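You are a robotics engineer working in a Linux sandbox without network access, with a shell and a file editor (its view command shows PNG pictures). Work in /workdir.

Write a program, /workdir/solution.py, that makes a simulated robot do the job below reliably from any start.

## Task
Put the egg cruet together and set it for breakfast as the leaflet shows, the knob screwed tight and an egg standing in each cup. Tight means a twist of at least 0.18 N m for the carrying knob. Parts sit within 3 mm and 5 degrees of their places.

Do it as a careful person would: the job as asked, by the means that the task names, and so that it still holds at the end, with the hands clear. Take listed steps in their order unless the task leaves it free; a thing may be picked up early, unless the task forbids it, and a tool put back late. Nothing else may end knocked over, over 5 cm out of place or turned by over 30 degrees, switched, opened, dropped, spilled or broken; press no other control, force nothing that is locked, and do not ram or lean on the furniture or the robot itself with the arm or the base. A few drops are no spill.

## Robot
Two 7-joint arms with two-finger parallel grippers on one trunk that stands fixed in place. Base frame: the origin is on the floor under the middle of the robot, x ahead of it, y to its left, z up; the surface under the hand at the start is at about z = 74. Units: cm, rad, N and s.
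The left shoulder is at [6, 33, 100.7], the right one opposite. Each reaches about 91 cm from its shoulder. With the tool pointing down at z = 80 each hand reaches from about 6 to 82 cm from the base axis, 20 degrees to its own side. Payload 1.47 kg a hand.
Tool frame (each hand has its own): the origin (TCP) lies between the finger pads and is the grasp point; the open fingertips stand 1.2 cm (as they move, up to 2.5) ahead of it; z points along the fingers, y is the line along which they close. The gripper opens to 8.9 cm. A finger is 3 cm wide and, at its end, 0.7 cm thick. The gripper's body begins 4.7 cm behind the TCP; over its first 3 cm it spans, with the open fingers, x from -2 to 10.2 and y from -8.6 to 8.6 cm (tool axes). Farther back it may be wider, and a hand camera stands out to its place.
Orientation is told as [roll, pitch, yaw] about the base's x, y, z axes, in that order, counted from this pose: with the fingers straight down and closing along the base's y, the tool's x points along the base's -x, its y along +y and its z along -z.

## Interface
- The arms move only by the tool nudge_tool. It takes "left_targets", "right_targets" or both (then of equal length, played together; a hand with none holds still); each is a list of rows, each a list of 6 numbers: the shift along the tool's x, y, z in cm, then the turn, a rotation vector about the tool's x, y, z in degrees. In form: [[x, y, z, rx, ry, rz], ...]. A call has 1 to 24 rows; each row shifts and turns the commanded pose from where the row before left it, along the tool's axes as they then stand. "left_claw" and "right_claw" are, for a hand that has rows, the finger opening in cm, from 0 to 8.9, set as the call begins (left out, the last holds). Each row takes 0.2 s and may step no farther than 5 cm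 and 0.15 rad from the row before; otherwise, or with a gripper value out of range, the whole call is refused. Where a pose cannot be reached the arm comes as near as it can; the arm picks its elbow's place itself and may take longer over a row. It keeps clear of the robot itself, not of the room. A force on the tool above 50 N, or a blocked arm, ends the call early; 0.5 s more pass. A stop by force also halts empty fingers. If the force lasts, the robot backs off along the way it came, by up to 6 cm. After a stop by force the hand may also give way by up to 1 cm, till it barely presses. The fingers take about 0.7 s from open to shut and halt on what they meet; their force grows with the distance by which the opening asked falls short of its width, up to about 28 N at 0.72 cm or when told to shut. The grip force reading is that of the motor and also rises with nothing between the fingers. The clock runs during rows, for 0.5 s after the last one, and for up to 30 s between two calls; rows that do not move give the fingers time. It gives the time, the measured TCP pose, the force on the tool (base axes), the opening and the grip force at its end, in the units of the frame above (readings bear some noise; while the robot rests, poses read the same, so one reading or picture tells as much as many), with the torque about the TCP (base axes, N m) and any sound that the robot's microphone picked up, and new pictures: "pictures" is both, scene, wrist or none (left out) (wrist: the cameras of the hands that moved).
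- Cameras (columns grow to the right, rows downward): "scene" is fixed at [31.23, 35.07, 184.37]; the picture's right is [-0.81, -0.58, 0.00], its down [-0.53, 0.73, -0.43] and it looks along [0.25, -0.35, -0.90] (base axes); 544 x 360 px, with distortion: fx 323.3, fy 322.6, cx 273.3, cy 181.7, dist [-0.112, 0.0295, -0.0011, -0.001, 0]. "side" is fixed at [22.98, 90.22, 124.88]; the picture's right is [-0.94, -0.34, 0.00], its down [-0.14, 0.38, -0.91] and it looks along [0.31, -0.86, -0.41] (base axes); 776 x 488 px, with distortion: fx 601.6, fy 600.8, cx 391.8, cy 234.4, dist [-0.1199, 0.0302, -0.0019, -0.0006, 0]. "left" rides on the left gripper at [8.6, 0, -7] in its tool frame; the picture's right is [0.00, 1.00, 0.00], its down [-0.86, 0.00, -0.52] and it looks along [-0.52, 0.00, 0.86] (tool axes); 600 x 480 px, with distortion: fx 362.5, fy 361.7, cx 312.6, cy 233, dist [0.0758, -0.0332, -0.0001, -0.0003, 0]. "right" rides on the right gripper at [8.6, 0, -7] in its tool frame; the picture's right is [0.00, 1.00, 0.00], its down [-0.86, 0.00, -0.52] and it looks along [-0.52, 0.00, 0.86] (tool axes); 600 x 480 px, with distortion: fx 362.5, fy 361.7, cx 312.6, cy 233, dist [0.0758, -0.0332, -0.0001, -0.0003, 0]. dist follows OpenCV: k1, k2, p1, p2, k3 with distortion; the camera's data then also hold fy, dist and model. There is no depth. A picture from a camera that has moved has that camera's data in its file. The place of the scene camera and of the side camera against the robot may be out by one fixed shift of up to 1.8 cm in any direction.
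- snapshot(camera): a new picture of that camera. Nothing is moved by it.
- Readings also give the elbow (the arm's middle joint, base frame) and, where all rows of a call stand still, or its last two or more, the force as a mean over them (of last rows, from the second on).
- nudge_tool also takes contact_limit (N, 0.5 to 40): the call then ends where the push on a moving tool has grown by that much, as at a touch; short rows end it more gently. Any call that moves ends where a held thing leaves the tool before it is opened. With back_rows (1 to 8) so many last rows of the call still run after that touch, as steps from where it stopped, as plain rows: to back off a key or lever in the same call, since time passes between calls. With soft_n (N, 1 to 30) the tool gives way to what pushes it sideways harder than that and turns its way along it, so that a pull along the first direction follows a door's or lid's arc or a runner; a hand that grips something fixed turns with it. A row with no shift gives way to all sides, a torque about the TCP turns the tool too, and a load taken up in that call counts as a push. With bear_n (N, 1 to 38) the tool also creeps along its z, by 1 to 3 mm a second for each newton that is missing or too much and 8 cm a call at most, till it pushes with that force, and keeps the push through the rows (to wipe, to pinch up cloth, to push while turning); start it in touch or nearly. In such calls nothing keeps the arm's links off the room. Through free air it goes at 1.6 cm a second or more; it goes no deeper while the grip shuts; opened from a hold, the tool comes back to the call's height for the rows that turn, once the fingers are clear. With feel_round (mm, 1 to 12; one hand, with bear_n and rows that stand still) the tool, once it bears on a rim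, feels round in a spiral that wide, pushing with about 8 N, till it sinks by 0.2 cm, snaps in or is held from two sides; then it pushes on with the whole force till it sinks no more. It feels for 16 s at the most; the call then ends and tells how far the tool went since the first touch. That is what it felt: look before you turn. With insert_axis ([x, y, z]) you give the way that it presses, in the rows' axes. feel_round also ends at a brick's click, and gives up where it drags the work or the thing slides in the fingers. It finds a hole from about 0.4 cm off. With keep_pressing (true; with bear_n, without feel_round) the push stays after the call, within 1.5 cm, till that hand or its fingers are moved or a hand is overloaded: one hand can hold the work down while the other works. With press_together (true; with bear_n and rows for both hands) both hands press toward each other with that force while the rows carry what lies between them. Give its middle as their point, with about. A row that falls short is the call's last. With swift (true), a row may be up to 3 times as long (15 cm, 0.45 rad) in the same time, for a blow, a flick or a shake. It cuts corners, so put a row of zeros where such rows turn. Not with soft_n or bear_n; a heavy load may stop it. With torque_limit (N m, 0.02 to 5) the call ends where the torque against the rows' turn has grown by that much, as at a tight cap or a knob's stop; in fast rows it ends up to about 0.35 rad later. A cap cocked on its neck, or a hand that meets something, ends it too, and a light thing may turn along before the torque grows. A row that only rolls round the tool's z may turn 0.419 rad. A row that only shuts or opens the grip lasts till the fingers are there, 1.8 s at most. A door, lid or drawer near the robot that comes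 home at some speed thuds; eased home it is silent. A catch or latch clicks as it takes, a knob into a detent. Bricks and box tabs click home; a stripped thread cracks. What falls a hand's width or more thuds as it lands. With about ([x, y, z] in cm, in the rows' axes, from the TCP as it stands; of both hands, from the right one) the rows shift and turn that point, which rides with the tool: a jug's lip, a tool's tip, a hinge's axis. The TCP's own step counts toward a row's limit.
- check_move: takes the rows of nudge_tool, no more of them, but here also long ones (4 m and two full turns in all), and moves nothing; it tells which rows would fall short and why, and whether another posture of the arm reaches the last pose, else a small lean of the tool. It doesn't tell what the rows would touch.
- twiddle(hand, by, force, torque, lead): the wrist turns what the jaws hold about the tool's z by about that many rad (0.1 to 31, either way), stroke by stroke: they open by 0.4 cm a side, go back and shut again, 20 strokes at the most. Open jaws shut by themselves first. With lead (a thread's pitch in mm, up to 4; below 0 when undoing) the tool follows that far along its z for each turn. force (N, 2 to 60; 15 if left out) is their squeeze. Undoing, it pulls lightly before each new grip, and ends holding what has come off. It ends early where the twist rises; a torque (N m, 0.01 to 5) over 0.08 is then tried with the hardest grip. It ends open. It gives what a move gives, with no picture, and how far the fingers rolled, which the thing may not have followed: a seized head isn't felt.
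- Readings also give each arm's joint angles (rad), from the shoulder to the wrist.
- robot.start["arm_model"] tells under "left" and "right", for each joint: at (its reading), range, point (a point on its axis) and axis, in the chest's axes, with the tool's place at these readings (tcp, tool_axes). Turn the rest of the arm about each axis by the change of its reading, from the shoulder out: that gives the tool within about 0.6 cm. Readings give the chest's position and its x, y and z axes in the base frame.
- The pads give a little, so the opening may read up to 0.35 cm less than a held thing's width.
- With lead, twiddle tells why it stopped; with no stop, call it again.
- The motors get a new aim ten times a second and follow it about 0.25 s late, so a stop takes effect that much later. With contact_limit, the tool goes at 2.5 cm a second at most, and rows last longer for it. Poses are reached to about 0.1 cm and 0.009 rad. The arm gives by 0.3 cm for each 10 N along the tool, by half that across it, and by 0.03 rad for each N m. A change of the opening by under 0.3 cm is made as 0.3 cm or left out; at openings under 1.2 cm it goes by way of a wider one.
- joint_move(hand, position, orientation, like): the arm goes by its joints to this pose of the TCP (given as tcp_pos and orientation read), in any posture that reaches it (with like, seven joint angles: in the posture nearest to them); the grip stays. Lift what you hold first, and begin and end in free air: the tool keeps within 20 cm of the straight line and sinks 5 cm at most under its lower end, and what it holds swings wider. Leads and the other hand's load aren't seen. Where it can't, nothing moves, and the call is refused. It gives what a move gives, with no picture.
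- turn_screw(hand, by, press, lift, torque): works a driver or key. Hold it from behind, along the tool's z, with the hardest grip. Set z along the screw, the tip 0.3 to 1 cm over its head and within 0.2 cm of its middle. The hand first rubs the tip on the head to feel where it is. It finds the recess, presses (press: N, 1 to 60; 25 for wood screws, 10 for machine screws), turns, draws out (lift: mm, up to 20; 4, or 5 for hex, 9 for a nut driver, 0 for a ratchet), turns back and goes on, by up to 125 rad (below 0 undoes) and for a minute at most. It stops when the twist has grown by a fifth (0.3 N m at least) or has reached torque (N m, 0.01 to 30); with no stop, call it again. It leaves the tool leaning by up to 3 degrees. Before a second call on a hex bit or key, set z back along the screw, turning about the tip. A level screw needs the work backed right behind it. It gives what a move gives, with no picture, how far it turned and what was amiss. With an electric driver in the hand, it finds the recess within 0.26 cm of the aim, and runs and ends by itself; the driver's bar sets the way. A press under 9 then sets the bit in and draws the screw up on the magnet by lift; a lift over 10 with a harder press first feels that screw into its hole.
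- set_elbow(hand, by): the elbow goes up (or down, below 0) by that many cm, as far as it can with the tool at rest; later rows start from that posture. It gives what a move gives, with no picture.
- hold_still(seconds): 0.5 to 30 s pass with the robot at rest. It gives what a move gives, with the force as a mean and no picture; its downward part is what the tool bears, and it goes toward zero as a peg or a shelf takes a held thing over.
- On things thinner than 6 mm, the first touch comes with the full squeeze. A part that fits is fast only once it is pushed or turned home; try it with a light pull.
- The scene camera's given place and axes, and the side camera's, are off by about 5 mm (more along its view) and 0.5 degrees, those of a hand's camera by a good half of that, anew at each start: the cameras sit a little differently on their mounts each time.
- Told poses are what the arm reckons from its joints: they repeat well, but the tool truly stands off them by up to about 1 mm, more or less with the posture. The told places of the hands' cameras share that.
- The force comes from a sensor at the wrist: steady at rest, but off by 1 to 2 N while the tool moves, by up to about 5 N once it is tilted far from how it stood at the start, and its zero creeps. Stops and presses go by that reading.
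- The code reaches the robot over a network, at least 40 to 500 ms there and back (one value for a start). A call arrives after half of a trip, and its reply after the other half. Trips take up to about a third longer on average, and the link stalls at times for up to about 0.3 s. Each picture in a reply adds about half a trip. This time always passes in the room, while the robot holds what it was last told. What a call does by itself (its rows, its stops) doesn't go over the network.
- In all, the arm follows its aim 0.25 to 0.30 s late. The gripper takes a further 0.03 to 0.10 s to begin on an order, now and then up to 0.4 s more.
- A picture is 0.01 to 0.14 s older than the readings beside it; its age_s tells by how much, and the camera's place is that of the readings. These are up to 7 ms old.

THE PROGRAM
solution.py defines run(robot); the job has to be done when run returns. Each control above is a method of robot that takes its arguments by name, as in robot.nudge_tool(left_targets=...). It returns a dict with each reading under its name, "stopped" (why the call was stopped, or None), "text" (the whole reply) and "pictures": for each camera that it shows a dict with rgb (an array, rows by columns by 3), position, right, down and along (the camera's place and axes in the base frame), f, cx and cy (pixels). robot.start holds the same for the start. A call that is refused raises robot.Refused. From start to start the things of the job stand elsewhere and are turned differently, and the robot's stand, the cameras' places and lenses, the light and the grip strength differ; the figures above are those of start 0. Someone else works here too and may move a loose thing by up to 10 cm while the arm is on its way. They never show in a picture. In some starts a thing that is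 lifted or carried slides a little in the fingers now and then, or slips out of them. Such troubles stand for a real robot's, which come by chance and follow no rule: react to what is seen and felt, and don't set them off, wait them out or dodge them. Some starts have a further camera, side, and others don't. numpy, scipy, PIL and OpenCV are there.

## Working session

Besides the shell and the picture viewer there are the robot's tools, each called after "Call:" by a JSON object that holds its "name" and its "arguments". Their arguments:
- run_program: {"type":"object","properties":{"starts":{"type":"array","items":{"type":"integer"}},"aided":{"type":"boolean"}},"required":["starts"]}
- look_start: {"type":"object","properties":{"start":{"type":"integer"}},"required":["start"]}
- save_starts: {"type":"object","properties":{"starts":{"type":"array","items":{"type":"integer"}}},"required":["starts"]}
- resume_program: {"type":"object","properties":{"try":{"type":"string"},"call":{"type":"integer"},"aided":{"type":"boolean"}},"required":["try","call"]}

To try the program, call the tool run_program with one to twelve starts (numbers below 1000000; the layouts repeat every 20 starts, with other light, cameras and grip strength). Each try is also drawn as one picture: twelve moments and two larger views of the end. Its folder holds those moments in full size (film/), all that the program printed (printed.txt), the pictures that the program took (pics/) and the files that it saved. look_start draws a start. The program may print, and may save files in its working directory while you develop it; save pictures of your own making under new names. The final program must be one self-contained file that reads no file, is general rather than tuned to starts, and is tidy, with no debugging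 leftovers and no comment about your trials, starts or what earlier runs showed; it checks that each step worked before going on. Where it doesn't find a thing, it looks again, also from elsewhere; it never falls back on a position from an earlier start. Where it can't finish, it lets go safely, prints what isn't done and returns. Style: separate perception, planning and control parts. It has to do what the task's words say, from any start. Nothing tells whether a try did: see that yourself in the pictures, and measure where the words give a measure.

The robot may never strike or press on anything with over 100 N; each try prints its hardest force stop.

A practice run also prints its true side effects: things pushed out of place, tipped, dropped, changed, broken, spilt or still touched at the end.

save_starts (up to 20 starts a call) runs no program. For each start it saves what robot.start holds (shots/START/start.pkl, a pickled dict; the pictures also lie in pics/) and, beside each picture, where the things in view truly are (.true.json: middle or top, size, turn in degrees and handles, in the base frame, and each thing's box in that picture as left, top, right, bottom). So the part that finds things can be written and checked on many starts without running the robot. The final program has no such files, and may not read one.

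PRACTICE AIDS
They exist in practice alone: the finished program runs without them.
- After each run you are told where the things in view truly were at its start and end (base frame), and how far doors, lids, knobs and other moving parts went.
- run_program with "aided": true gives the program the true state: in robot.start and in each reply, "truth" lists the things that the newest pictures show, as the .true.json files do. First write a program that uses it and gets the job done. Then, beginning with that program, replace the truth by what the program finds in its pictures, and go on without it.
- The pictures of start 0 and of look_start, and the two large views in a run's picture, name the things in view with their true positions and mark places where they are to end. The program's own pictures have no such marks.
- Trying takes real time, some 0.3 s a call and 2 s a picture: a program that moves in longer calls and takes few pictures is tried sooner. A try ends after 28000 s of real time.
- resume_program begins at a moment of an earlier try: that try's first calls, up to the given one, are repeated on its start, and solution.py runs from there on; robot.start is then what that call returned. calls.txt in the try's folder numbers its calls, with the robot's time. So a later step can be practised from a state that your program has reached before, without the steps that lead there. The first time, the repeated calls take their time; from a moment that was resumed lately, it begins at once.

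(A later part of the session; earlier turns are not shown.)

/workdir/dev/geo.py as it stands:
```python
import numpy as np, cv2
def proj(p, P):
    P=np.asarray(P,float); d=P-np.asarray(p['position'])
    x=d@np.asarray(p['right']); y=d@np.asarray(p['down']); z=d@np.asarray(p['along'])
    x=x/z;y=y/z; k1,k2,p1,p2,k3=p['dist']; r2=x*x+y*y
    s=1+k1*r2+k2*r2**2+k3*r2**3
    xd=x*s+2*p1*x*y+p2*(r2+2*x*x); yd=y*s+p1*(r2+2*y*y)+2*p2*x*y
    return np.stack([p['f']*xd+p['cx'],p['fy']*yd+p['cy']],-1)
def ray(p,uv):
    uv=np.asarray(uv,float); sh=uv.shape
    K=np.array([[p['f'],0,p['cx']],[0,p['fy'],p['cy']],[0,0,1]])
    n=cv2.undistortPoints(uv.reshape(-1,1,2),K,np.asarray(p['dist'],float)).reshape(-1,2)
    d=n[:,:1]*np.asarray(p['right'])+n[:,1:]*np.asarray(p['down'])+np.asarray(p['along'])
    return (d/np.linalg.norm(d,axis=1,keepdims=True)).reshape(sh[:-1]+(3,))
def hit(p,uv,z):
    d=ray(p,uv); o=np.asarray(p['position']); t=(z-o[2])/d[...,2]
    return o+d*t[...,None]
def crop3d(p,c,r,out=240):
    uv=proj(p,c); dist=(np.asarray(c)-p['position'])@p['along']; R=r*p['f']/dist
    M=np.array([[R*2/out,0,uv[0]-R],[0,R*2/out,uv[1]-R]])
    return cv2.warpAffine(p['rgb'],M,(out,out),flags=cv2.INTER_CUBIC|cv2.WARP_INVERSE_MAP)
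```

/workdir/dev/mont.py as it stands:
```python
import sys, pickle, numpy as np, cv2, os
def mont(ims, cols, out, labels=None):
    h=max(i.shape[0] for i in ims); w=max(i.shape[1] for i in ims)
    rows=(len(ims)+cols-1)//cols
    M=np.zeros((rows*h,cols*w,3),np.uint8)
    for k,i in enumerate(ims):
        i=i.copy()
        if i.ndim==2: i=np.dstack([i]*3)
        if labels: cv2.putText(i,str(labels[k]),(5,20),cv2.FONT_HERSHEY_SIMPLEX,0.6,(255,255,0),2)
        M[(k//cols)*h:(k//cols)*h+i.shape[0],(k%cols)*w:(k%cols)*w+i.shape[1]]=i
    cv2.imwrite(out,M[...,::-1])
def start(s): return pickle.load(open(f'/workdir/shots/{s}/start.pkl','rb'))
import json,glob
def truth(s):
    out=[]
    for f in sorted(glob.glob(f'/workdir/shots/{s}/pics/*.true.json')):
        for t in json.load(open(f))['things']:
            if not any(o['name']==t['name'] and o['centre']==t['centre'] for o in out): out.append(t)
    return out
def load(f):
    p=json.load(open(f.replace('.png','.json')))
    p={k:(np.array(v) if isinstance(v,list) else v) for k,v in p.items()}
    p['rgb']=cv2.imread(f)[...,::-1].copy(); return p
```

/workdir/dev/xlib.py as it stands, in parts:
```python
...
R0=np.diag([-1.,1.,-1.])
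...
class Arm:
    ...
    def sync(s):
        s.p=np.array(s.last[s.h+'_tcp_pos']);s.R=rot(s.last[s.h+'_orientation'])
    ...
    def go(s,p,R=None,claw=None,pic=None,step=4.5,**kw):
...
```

View /workdir/tmp/a.png

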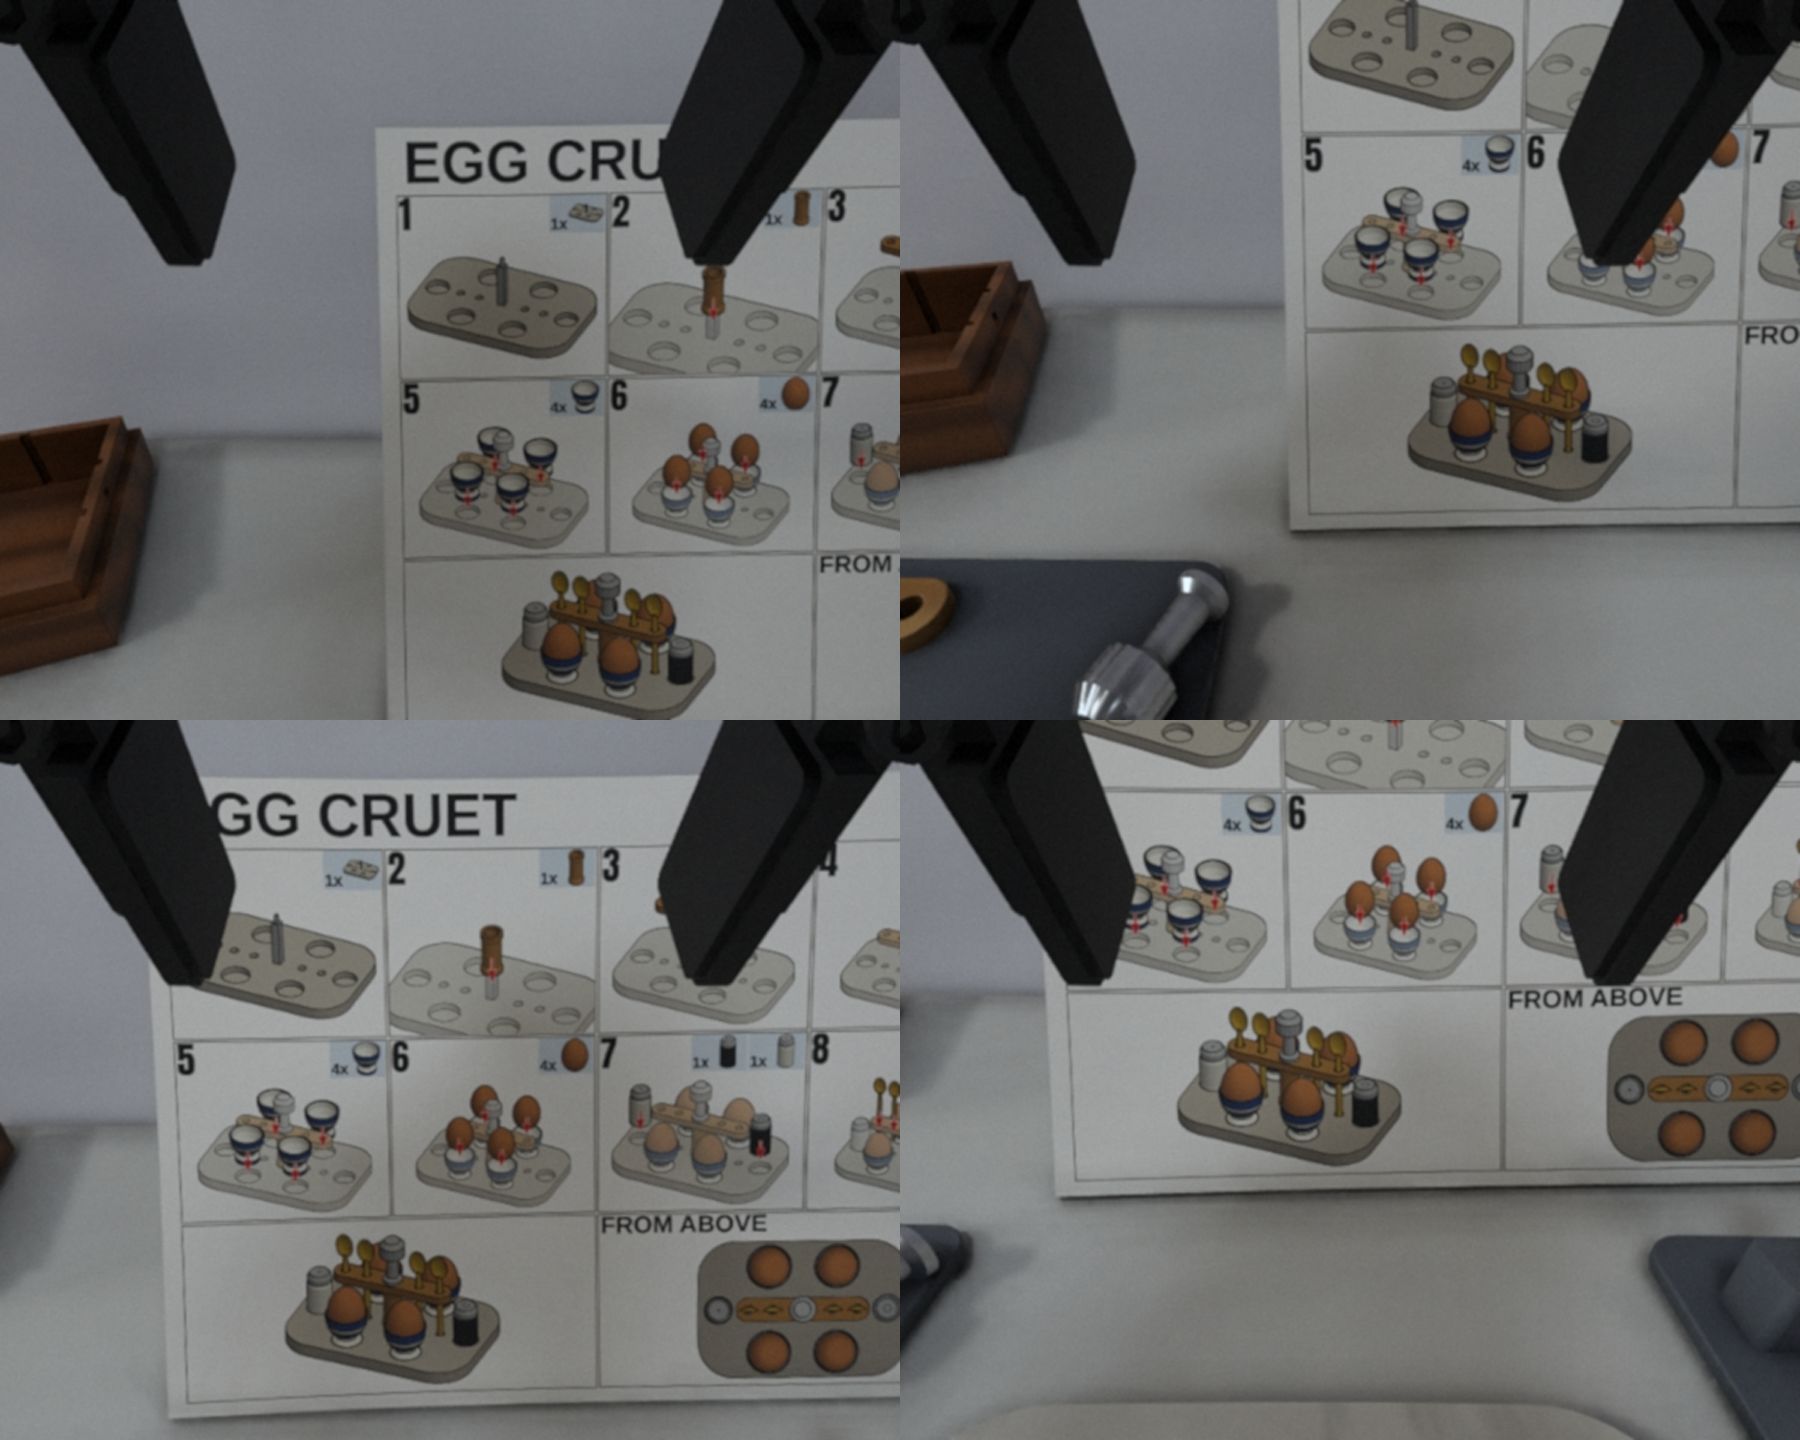

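View /workdir/tmp/b.png

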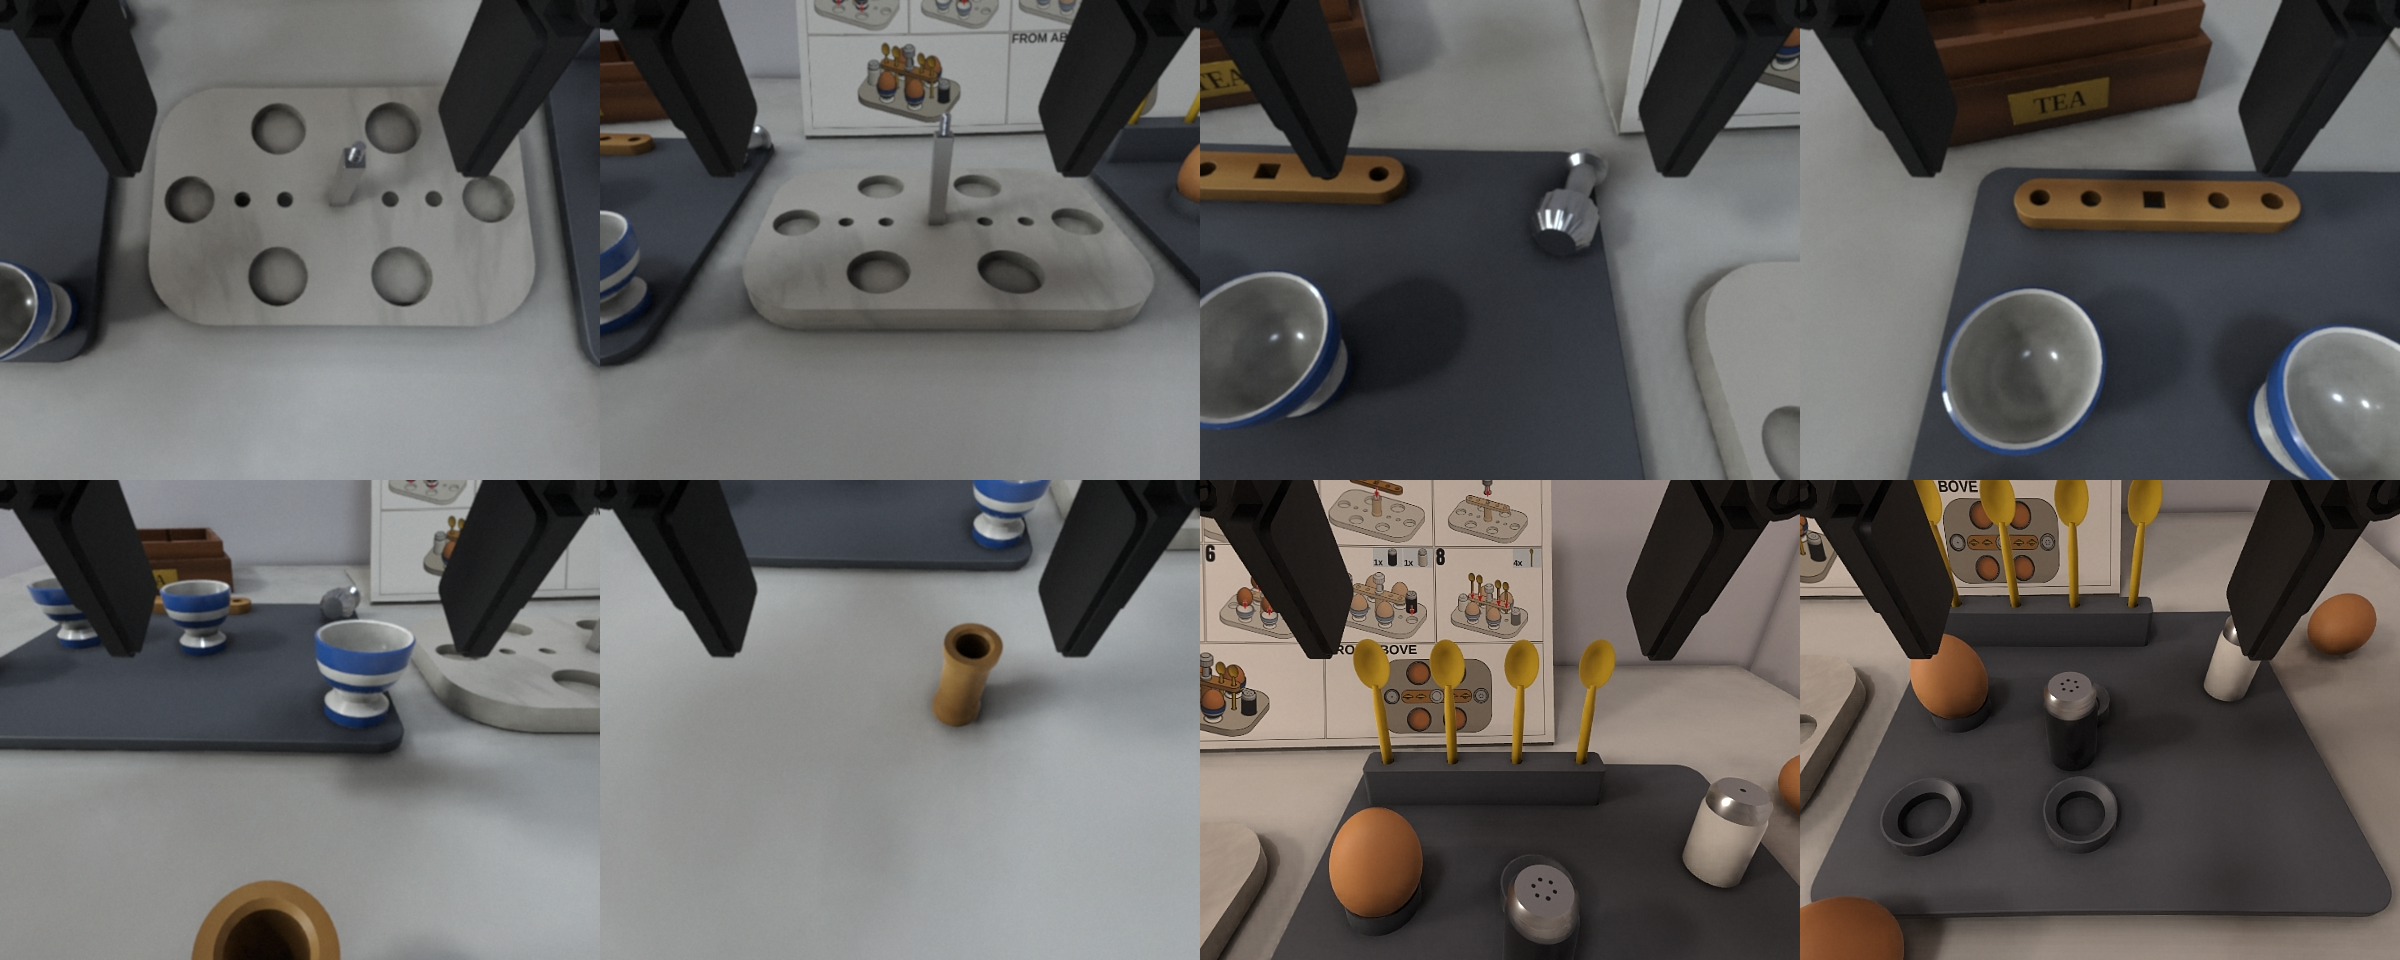

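View /workdir/runs/002_start0/film.png

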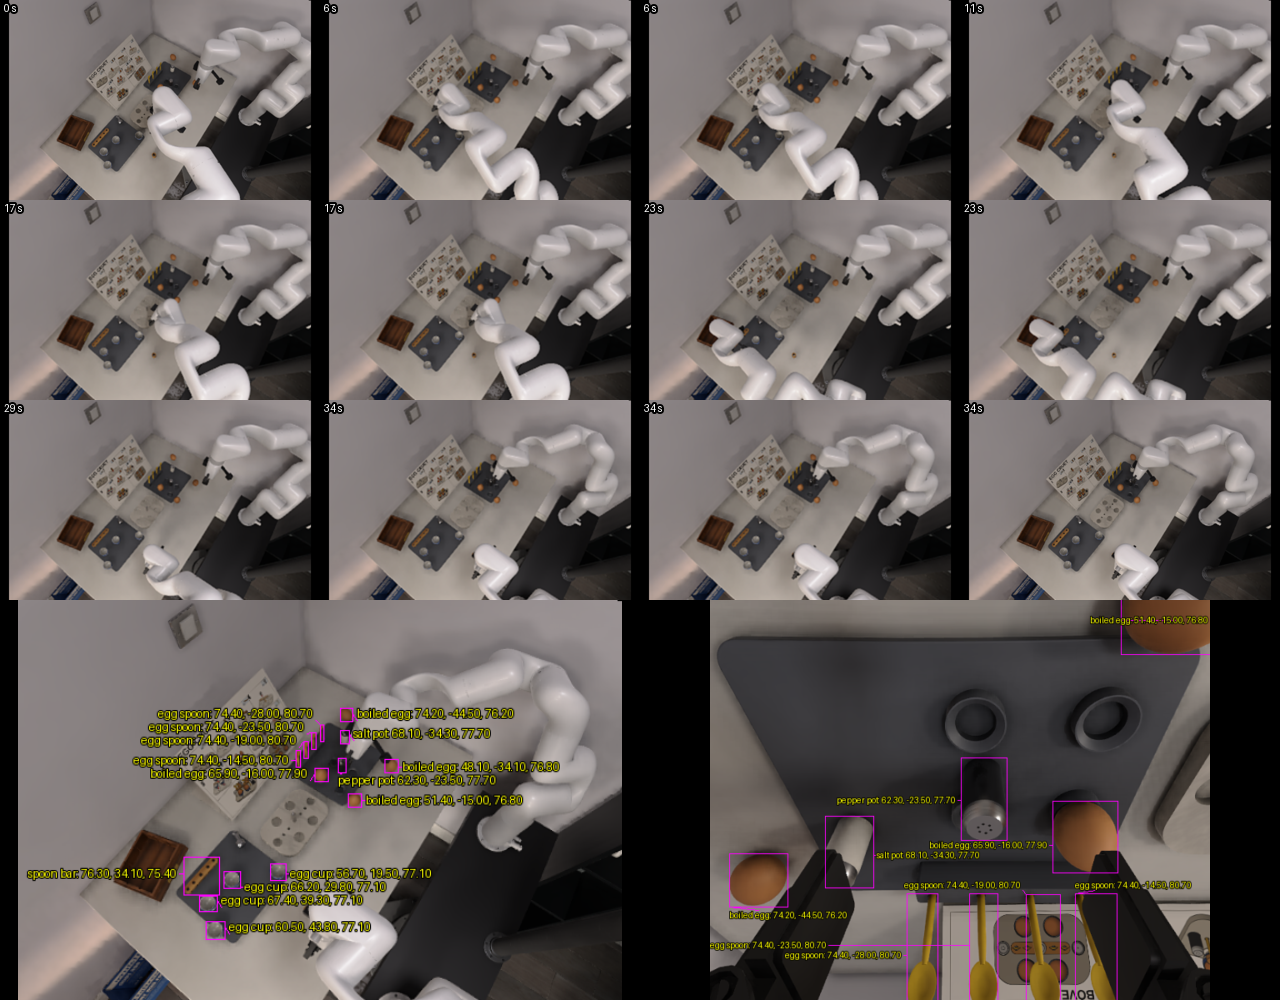

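```bash
cd /workdir/dev; cat >> geo.py <<'E'
def ortho(p,x0,x1,y0,y1,z,res):
    xs=np.arange(x1,x0,-res); ys=np.arange(y1,y0,-res)
    X,Y=np.meshgrid(xs,ys,indexing='ij'); P=np.dstack([X,Y,np.full_like(X,z)])
    uv=proj(p,P).astype(np.float32)
    d=P-p['position']; zz=d@p['along']; r=np.hypot(d@p['right'],d@p['down'])/np.maximum(zz,1e-6)
    uv[(zz<1)|(r>1.25)]=-10
    return cv2.remap(p['rgb'],uv[...,0],uv[...,1],cv2.INTER_LINEAR)
def grid(im,x1,y1,res,step=10):
    im=im.copy();h,w=im.shape[:2]
    for x in np.arange(np.floor(x1/step)*step,x1-h*res,-step):
        r=int(round((x1-x)/res)); im[r,::4]=(255,255,0); cv2.putText(im,'%g'%x,(0,r),0,0.35,(255,255,0),1)
    for y in np.arange(np.floor(y1/step)*step,y1-w*res,-step):
        c=int(round((y1-y)/res)); im[::4,c]=(255,255,0); cv2.putText(im,'%g'%y,(c,h-3),0,0.35,(255,255,0),1)
    return im
E
python3 -c "
from mont import *; from geo import *
ims=[];L=[]
for s in (0,2,6,7,10,17):
    p=start(s)['pictures']['scene']
    ims.append(grid(ortho(p,10,115,-85,90,74,0.2),115,90,0.2));L.append(s)
mont(ims,2,'../tmp/a.png',L)
for s in range(20):
    d=start(s); print(s,d['right_elbow'],d['right_joint angles'],d['left_elbow'],d['left_joint angles'])
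"
```

```text
0 [7.9, -45.4, 127.7] [1.405, -0.532, -0.841, 2.161, -0.398, 1.372, -2.424] [7.22, 33.41, 130.39] [0.717, -0.154, -0.211, 1.936, -0.033, 1.356, -2.627]
1 [6.5, -48.1, 126.4] [1.363, -0.648, -0.752, 2.065, -0.428, 1.578, -2.424] [5.52, 34.99, 130.4] [0.691, -0.227, -0.237, 2.129, -0.058, 1.234, -2.663]
2 [8.21, -44.91, 127.9] [1.424, -0.522, -0.827, 2.068, -0.379, 1.452, -2.426] [10.68, 30.48, 129.99] [0.349, 0.002, 0.14, 1.805, 0.0, 1.335, -2.653]
3 [15.4, -46.21, 125.7] [1.861, -0.559, -1.524, 1.874, -0.574, 1.337, -2.648] [5.81, 37.18, 130.2] [0.941, -0.276, -0.463, 2.079, -0.126, 1.314, -2.613]
4 [8.19, -44.41, 128.1] [1.417, -0.499, -0.852, 2.142, -0.377, 1.36, -2.429] [4.71, 35.7, 130.3] [0.688, -0.262, -0.25, 2.126, -0.068, 1.271, -2.676]
5 [5.0, -50.01, 125.09] [1.309, -0.737, -0.714, 2.115, -0.457, 1.62, -2.428] [4.19, 40.5, 129.49] [1.068, -0.415, -0.394, 2.079, -0.154, 1.454, -2.419]
6 [4.49, -42.7, 128.8] [1.101, -0.468, -0.607, 2.086, -0.262, 1.456, -2.567] [3.29, 41.9, 128.99] [1.056, -0.475, -0.394, 2.098, -0.176, 1.487, -2.424]
7 [4.2, -41.8, 129.1] [1.054, -0.443, -0.565, 2.037, -0.232, 1.489, -2.588] [4.61, 39.5, 129.69] [1.061, -0.382, -0.38, 2.046, -0.14, 1.454, -2.419]
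8 [6.09, -44.02, 128.39] [1.168, -0.45, -0.974, 2.053, -0.377, 1.368, -2.819] [4.5, 39.7, 129.7] [1.065, -0.389, -0.386, 2.054, -0.145, 1.454, -2.417]
9 [3.99, -51.19, 124.22] [1.272, -0.787, -0.719, 2.21, -0.483, 1.574, -2.424] [10.29, 30.21, 130.02] [0.499, -0.002, 0.079, 1.963, 0.0, 1.182, -2.564]
10 [0.7, -37.1, 129.69] [0.618, -0.405, -0.051, 2.114, -0.021, 1.433, -2.567] [3.5, 37.1, 130.11] [0.714, -0.323, -0.288, 2.03, -0.091, 1.422, -2.688]
11 [5.11, -39.08, 129.81] [0.991, -0.344, -0.51, 2.042, -0.168, 1.403, -2.606] [8.41, 43.11, 128.62] [1.388, -0.433, -0.949, 2.176, -0.367, 1.253, -2.545]
12 [2.9, -47.32, 126.6] [1.136, -0.644, -0.651, 2.196, -0.375, 1.489, -2.522] [8.5, 31.4, 130.31] [0.48, -0.075, 0.056, 1.902, 0.003, 1.314, -2.608]
13 [4.49, -50.1, 125.02] [1.279, -0.74, -0.717, 2.171, -0.459, 1.574, -2.435] [9.32, 30.79, 130.2] [0.49, -0.044, 0.068, 1.874, 0.002, 1.309, -2.583]
14 [7.49, -46.4, 127.18] [1.386, -0.572, -0.845, 2.213, -0.429, 1.354, -2.416] [5.49, 35.02, 130.41] [0.691, -0.229, -0.239, 2.124, -0.058, 1.241, -2.663]
15 [9.69, -51.3, 123.9] [1.548, -0.78, -0.88, 2.018, -0.574, 1.667, -2.365] [5.79, 34.7, 130.4] [0.688, -0.215, -0.237, 2.185, -0.054, 1.162, -2.667]
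16 [9.68, -38.08, 129.79] [1.365, -0.227, -1.101, 2.068, -0.218, 1.185, -2.784] [5.09, 35.4, 130.41] [0.698, -0.248, -0.244, 2.012, -0.061, 1.372, -2.667]
17 [4.7, -39.31, 129.81] [1.061, -0.374, -0.379, 2.042, -0.138, 1.449, -2.419] [1.71, 37.9, 129.71] [0.649, -0.387, -0.265, 2.096, -0.101, 1.421, -2.724]
18 [5.31, -24.0, 129.11] [-1.051, -0.403, 0.819, 2.053, 0.297, 1.382, 2.81] [10.19, 30.3, 130.01] [0.475, -0.009, 0.099, 1.953, 0.002, 1.199, -2.569]
19 [19.21, -46.01, 123.99] [-1.065, 0.637, 1.48, 1.723, -0.648, 1.396, -2.618] [4.21, 35.3, 130.29] [0.742, -0.274, -0.091, 1.976, -0.024, 1.438, -2.484]
```

View /workdir/tmp/a.png

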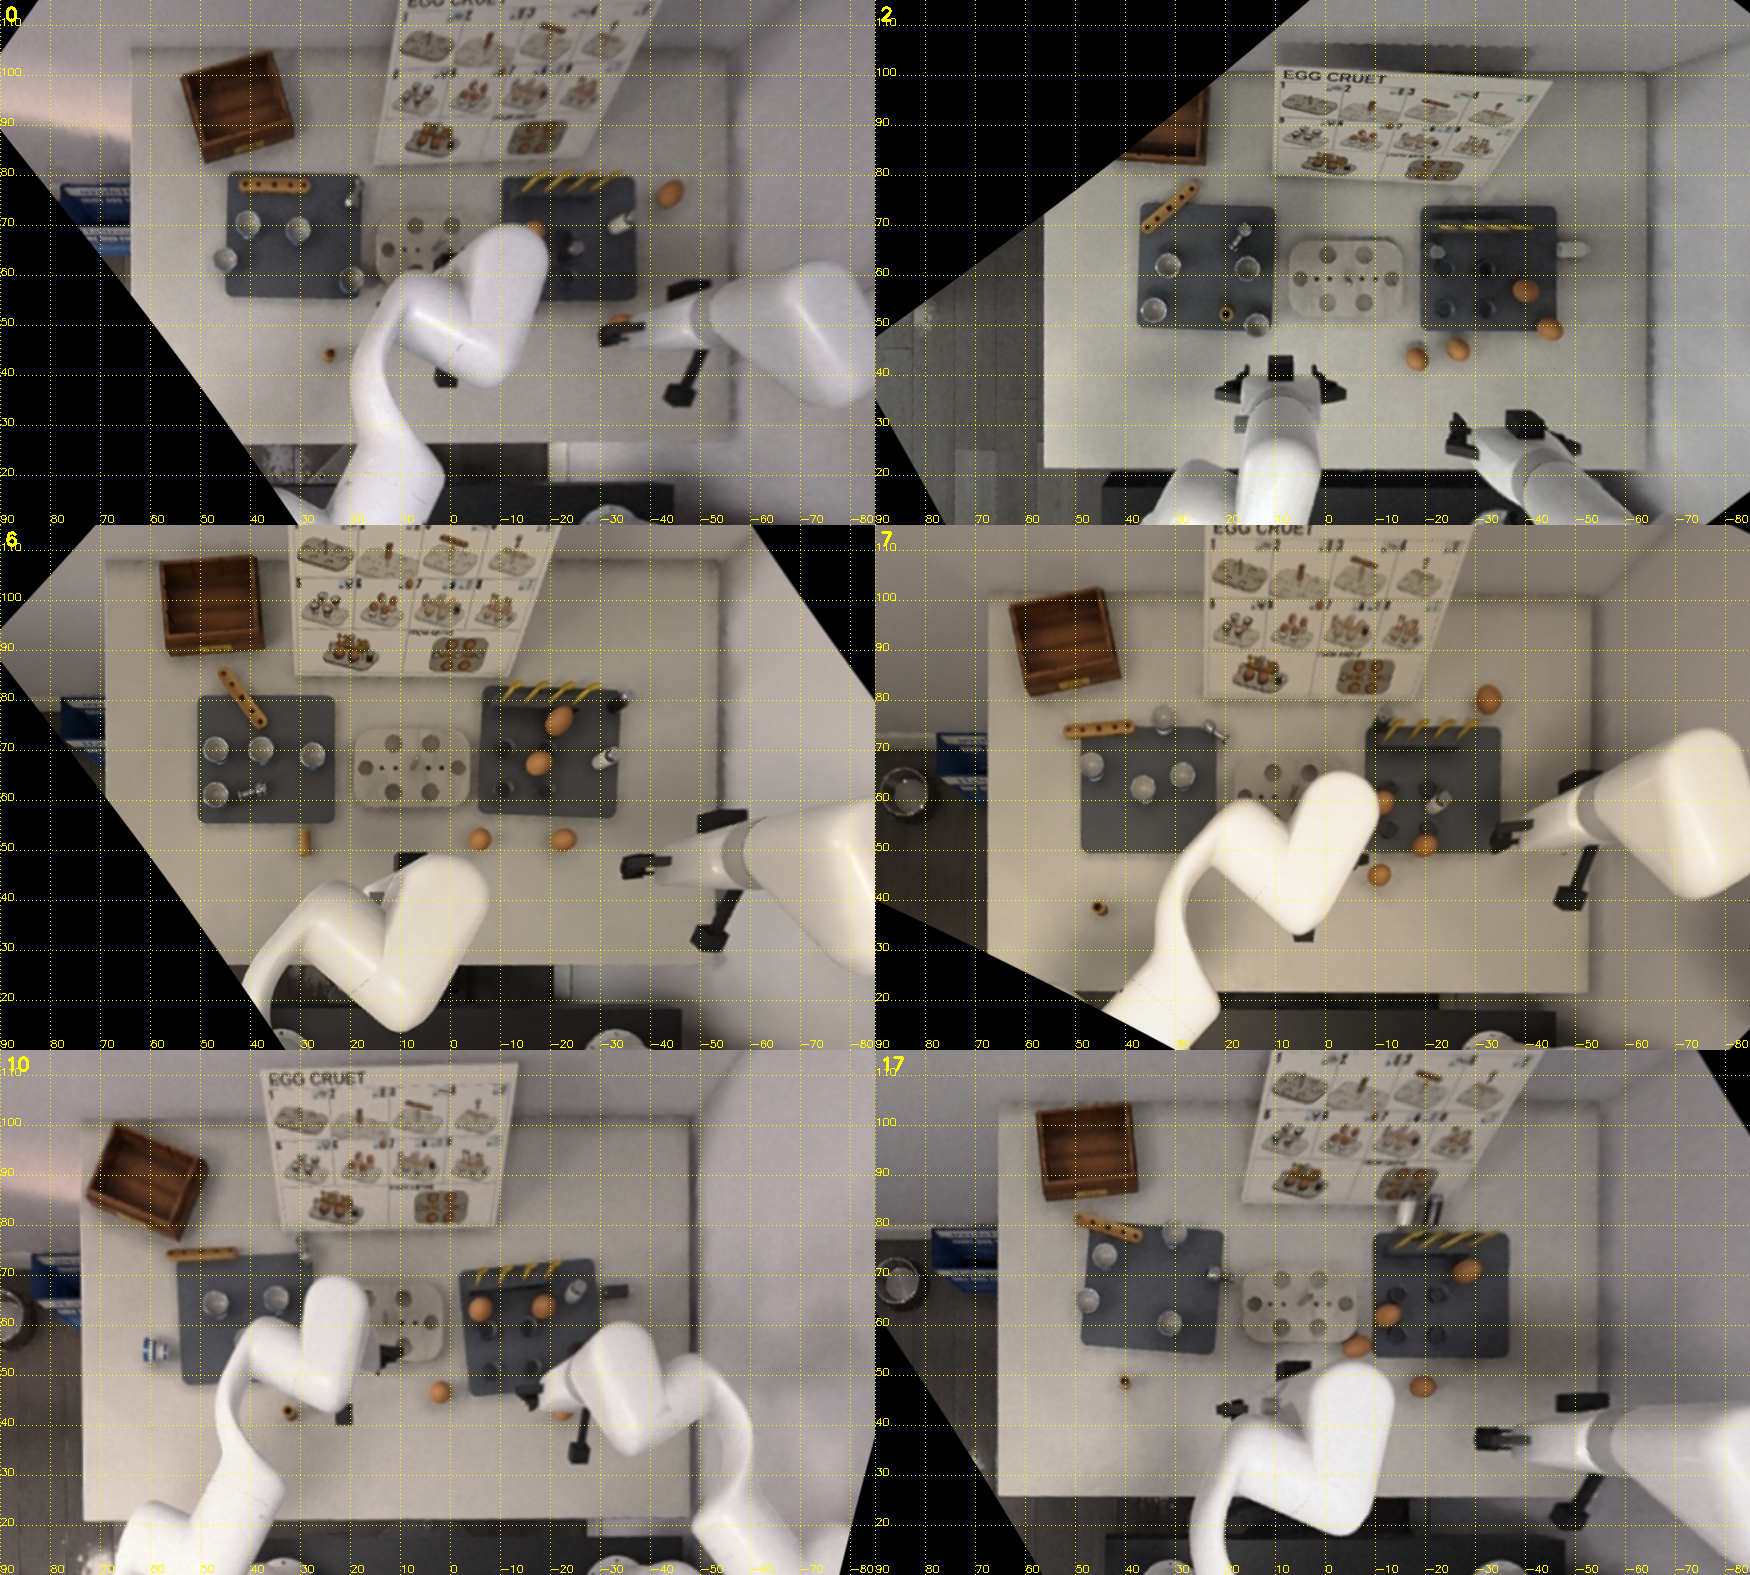

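```bash
cd /workdir; cat >> dev/xlib.py <<'E'
def skew(a): return np.array([[0,-a[2],a[1]],[a[2],0,-a[0]],[-a[1],a[0],0]])
class Kin:
    def __init__(s,start,h):
        m=start['arm_model'][h]; s.at=np.array(m['at']); s.lim=np.array(m['range'])
        c=np.array(start['chest position']); A=np.array(start['chest axes']).T
        s.pt=np.array(m['point'])@A.T+c; s.ax=np.array(m['axis'])@A.T; s.ax/=np.linalg.norm(s.ax,axis=1)[:,None]
        s.tcp=A@np.array(m['tcp'])+c; s.R=A@np.array(m['tool_axes']).T
        s.K=np.array([skew(a) for a in s.ax]); s.K2=s.K@s.K
    def fk(s,q):
        q=np.atleast_2d(q); n=len(q); R=np.tile(np.eye(3),(n,1,1)); t=np.zeros((n,3)); P=[];A=[];F=[]
        for j in range(7):
            P.append(R@s.pt[j]+t); A.append(R@s.ax[j]); d=(q[:,j]-s.at[j])[:,None,None]
            Rj=np.eye(3)+np.sin(d)*s.K[j]+(1-np.cos(d))*s.K2[j]
            R=R@Rj; t=P[-1]-R@s.pt[j]; F.append((R,t))
        return R@s.tcp+t,R@s.R,np.stack(P,1),np.stack(A,1),F
    def ik(s,p,R,q,it=60):
        q=np.array(q,float)[None].copy()
        for i in range(it):
            tp,tR,P,A,_=s.fk(q)
            e=np.concatenate([(p-tp)/25,Rot.from_matrix(R@tR.transpose(0,2,1)).as_rotvec()],1)
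            J=np.concatenate([np.cross(A,tp[:,None]-P)/25,A],2).transpose(0,2,1)
            J=np.concatenate([J,np.array([[[0,0,.05,0,0,0,0]]])],1); e=np.concatenate([e,-.05*q[:,2:3]],1)
            dq=np.linalg.solve(J.transpose(0,2,1)@J+1e-3*np.eye(7),(J.transpose(0,2,1)@e[...,None]))[...,0]
            dq*=min(1,0.4/np.abs(dq).max()); q=np.clip(q+dq,s.lim[:,0]+.05,s.lim[:,1]-.05)
        return q[0],np.abs(e[0,:6]).max()
def ori(R): return [float(v) for v in Rot.from_matrix(R@R0).as_euler('xyz')]
def tool(yaw,tilt=0):
    # yaw: direction (deg) in which the camera side (tool x) points; tilt>0: camera side up
    return (Rot.from_euler('z',yaw+180,degrees=True)*Rot.from_euler('y',tilt,degrees=True)).as_matrix()@R0
def jm(a,p,R,seed=None):
    if not hasattr(a,'k'): a.k=Kin(a.r.start,a.h)
    q,e=a.k.ik(np.array(p,float),R,seed if seed is not None else [0,0.2,0,1.6,0,1.2,0])
    t0=a.last['clock']
    try: a.last=a.r.joint_move(hand=a.h,position=[float(v) for v in p],orientation=ori(R),like=[float(v) for v in q])
    except a.r.Refused as x: print('REFUSED',x); return
    a.sync()
    print(a.h,'jm',np.round(p,1),'ik',q.round(2),round(e,4),'got',a.last[a.h+'_joint angles'],'err',(a.p-p).round(2),'elbow',a.last[a.h+'_elbow'],'t',a.last['clock'],a.last['stopped'])
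    a.p=np.array(p,float);a.R=R
def st(a): print('   ',a.last[a.h+'_joint angles'],a.last[a.h+'_elbow'])
E
cat > dev/e2.py <<'E'
def run(robot):
    L=Arm(robot,'left');R=Arm(robot,'right')
    log=[]
    def snap(*cams):
        for c in cams:
            r=robot.snapshot(camera=c); log.append(r)
    r=R.last=robot.set_elbow(hand='right',by=10); print(r['text']); st(R)
    jm(R,[55,-25,103],tool(0,0)); print(R.last['text'])
    jm(L,[55,25,103],tool(0,0))
    snap('scene','side','left','right')
    print(log[-1].keys(), log[-1]['text'])
    for p in ([55,-15,103],[55,-25,93],[65,-25,93],[45,-25,93],[55,-25,103],[55,-25,103]):
        R.go(p); st(R)
    for i in range(3):
        R.last=robot.nudge_tool(right_targets=[[0]*6]*20); st(R)
    for y,t in ((60,0),(120,0),(0,0),(0,30),(0,60),(0,0),(-90,0),(0,0)):
        R.go(R.p,tool(y,t)); st(R)
    r=robot.check_move(right_targets=[[30,0,0,0,0,0],[10,0,0,0,0,0]]); print(r)
    r=robot.check_move(right_targets=[[3,0,0,0,0,0]]); print(r['text'])
    # look at the right hand with the left camera
    jm(R,[50,-12,95],tool(0,0))
    jm(L,[50,18,92],tool(-90,-60)@Rot.from_euler('z',0,degrees=True).as_matrix())
    snap('left')
    jm(L,[50,18,97],tool(90,-45))
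    snap('left','side','scene')
    R.go(R.p,tool(90,0)); snap('left','side','scene')
    R.go(R.p,tool(0,0),claw=3); snap('left','right')
    R.go(R.p,tool(90,0)); snap('left')
    R.go(R.p,tool(-90,0),claw=0); snap('left','right')
    pickle.dump(log,open('log.pkl','wb'))
E
cat dev/xlib.py dev/e2.py > solution.py
cd dev; python3 -c "
from xlib import *; from mont import *
d=start(0);k=Kin(d,'left'); p,R,P,A,F=k.fk(np.zeros(7)); print(p,R.round(2),P.round(2),A.round(2))
print(tool(0,30).round(2)); print(tool(-90,-60).round(2),tool(90,-45).round(2))
print(k.ik(np.array([55,25,103.]),tool(0,0),[0,0.2,0,1.6,0,1.2,0]))
"
```

```text
[[ -4.10001819  33.00023519 188.90697709]] [[[-1.  0. -0.]
  [-0. -1. -0.]
  [-0. -0.  1.]]] [[[  5.99  33.01 100.68]
  [  5.99  33.01 100.68]
  [  5.99  33.01 129.98]
  [ 11.24  33.01 129.98]
  [  3.5   33.02 164.23]
  [  3.5   33.02 164.23]
  [ -4.1   33.   173.93]]] [[[ 0.  0. -1.]
  [-0.  1.  0.]
  [ 0. -0. -1.]
  [-0.  1.  0.]
  [-0.  0. -1.]
  [-0.  1.  0.]
  [ 0.  0. -1.]]]
[[ 0.87 -0.    0.5 ]
 [-0.   -1.   -0.  ]
 [ 0.5   0.   -0.87]]
[[-0.   -1.    0.  ]
 [-0.5   0.    0.87]
 [-0.87  0.   -0.5 ]] [[ 0.    1.   -0.  ]
 [ 0.71 -0.   -0.71]
 [-0.71  0.   -0.71]]
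(array([ 1.62242401e-01,  6.02245840e-02, -6.89350207e-17,  1.78791693e+00,
       -8.46386782e-07,  1.29348888e+00,  1.61926910e-01]), np.float64(8.526512829121202e-16))
```

```bash
cd /workdir; python3 - <<'E'
s=open('dev/e2.py').read()
s=s.replace("""    jm(L,[50,18,92],tool(-90,-60)@Rot.from_euler('z',0,degrees=True).as_matrix())
    snap('left')
    jm(L,[50,18,97],tool(90,-45))""","""    jm(L,[50,8,103],tool(90,-57))""")
open('dev/e2.py','w').write(s)
E
cat dev/xlib.py dev/e2.py > solution.py
```

```text
(no output)
```

Call:
{"name": "run_program", "arguments": {"starts": [2]}}

```text
start 2: the program ran to its end; ended at 70 s after 43 calls; force stops 0; side effects: none; picture: runs/003_start2/film.png
truly, at the start (base frame, cm): wooden column middle [52.2, 20.8, 77.3], turned 111.0 degrees; spoon bar middle [72.4, 32.3, 75.4], turned 131.0 degrees; egg cup middle [52.8, 34.5, 77.1], turned -92.0 degrees; boiled egg middle [42.8, -16.3, 76.8], turned 109.0 degrees; egg cup middle [49.9, 14.9, 77.1], turned 74.0 degrees; boiled egg middle [44.7, -24.4, 76.8], turned 135.0 degrees; egg cup middle [61.3, 31.9, 77.1], turned -92.0 degrees; boiled egg middle [49.0, -41.8, 77.7], turned -99.0 degrees; egg cup middle [60.8, 16.8, 77.1], turned 1.0 degrees; boiled egg middle [56.4, -37.1, 77.7], turned 114.0 degrees; egg spoon middle [68.9, -20.5, 80.7], turned -90.0 degrees; egg spoon middle [68.9, -25.0, 80.7], turned -90.0 degrees; egg spoon middle [68.9, -29.5, 80.7], turned -90.0 degrees; egg spoon middle [68.9, -34.0, 80.7], turned -90.0 degrees; salt pot middle [64.3, -47.4, 75.4], turned -179.0 degrees; pepper pot middle [64.1, -19.3, 77.7], turned -24.0 degrees
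truly, at the end (base frame, cm): wooden column middle [52.2, 20.8, 77.3], turned 111.0 degrees; spoon bar middle [72.4, 32.3, 75.4], turned 131.0 degrees; egg cup middle [52.8, 34.5, 77.1], turned -92.0 degrees; boiled egg middle [42.8, -16.3, 76.8], turned 109.0 degrees; egg cup middle [49.9, 14.9, 77.1], turned 74.0 degrees; boiled egg middle [44.7, -24.4, 76.8], turned 135.0 degrees; egg cup middle [61.3, 31.9, 77.1], turned -92.0 degrees; boiled egg middle [49.0, -41.8, 77.7], turned -99.0 degrees; egg cup middle [60.8, 16.8, 77.1], turned 1.0 degrees; boiled egg middle [56.4, -37.1, 77.7], turned 114.0 degrees; egg spoon middle [68.9, -20.5, 80.7], turned -90.0 degrees; egg spoon middle [68.9, -25.0, 80.7], turned -90.0 degrees; egg spoon middle [68.9, -29.5, 80.7], turned -90.0 degrees; egg spoon middle [68.9, -34.0, 80.7], turned -90.0 degrees; salt pot middle [64.3, -47.4, 75.4], turned -179.0 degrees; pepper pot middle [64.1, -19.3, 77.7], turned -24.0 degrees
err [-0.04  0.    0.02] [ 0.09 -0.15  0.13] stop None t 35.9 w 8.89 F [0.1, 0.1, 0.2]
    [0.101, 0.056, 0.063, 1.794, -0.002, 1.29, -1.932] [12.81, -32.0, 129.7]
right go [ 55. -25. 103.] err [-0.04 -0.03  0.01] [-0.11 -0.11 -0.09] stop None t 39.5 w 8.89 F [-0.1, 0.1, 0.2]
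    [0.143, 0.058, 0.019, 1.792, -0.003, 1.292, 0.164] [12.8, -31.92, 129.6]
right go [ 55. -25. 103.] err [0.04 0.02 0.01] [-0.1  -0.08 -0.08] stop None t 40.9 w 8.89 F [0.4, 0.3, -0.2]
    [0.129, -0.274, 0.054, 2.344, -0.152, 0.56, 0.293] [3.11, -33.09, 130.31]
right go [ 55. -25. 103.] err [-0.06  0.    0.  ] [-0.11  0.07  0.01] stop None t 42.3 w 8.89 F [0.7, 0.4, -0.1]
    [-0.731, -0.454, 0.766, 2.7, -0.534, -0.335, 0.768] [1.39, -24.0, 128.68]
right go [ 55. -25. 103.] err [ 0.04 -0.06  0.03] [-0.   -0.11 -0.02] stop None t 44.5 w 8.89 F [0.1, 0.3, 0.2]
    [0.298, 0.059, -0.143, 1.791, 0.009, 1.29, 0.154] [12.91, -31.69, 129.59]
right go [ 55. -25. 103.] err [-0.01 -0.01  0.02] [-0.   -0.11 -0.39] stop None t 47.5 w 8.89 F [0.1, 0.0, -0.1]
    [0.323, 0.059, -0.166, 1.791, 0.01, 1.29, 1.731] [12.79, -31.61, 129.59]
right go [ 55. -25. 103.] err [-0.01 -0.07  0.  ] [-0.11  0.   -0.09] stop None t 50.5 w 8.89 F [0.1, 0.1, 0.1]
    [0.271, 0.059, -0.113, 1.791, 0.005, 1.292, 0.157] [12.9, -31.69, 129.61]
{'stopped': None, 'text': 'right hand would fall short: row 1, 2 (row 1: the arm is stretched; short by 12.9 cm and 0.0 rad; no clear posture reaches the last pose from here)', 'right hand would fall short': 'row 1, 2 (row 1: the arm is stretched; short by 12.9 cm and 0.0 rad; no clear posture reaches the last pose from here)', 'pictures': {}}
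every row is in reach
right jm [ 50 -12  95] ik [ 0.44  0.08  0.    2.   -0.    1.06  0.45] 0.0 got [0.421, 0.077, 0.028, 2.002, -0.005, 1.066, 0.45] err [-0.06  0.04  0.  ] elbow [12.71, -29.81, 129.5] t 51.8 None
left jm [ 50   8 103] ik [ 0.16 -0.03  0.    2.15  1.12  1.16  1.16] 0.0 got [0.19, -0.035, -0.03, 2.154, 1.124, 1.161, 1.162] err [-0.02 -0.01 -0.04] elbow [10.2, 32.41, 130.19] t 53.9 None
right go [ 50. -12.  95.] err [-0.03  0.01  0.01] [ 0.   -0.23  0.22] stop None t 57.3 w 8.89 F [0.0, -0.2, 0.2]
right go [ 50. -12.  95.] err [ 0.01 -0.01  0.01] [-0.11 -0.11 -0.21] stop None t 60.7 w 2.99 F [0.0, -0.1, 0.0]
right go [ 50. -12.  95.] err [-0.01  0.04  0.01] [ 0.   -0.23  0.16] stop None t 64.0 w 2.99 F [0.0, -0.1, 0.1]
right go [ 50. -12.  95.] err [0.03 0.   0.02] [0.   0.   0.01] stop None t 69.4 w 0.0 F [-0.1, -0.1, 0.2]
```

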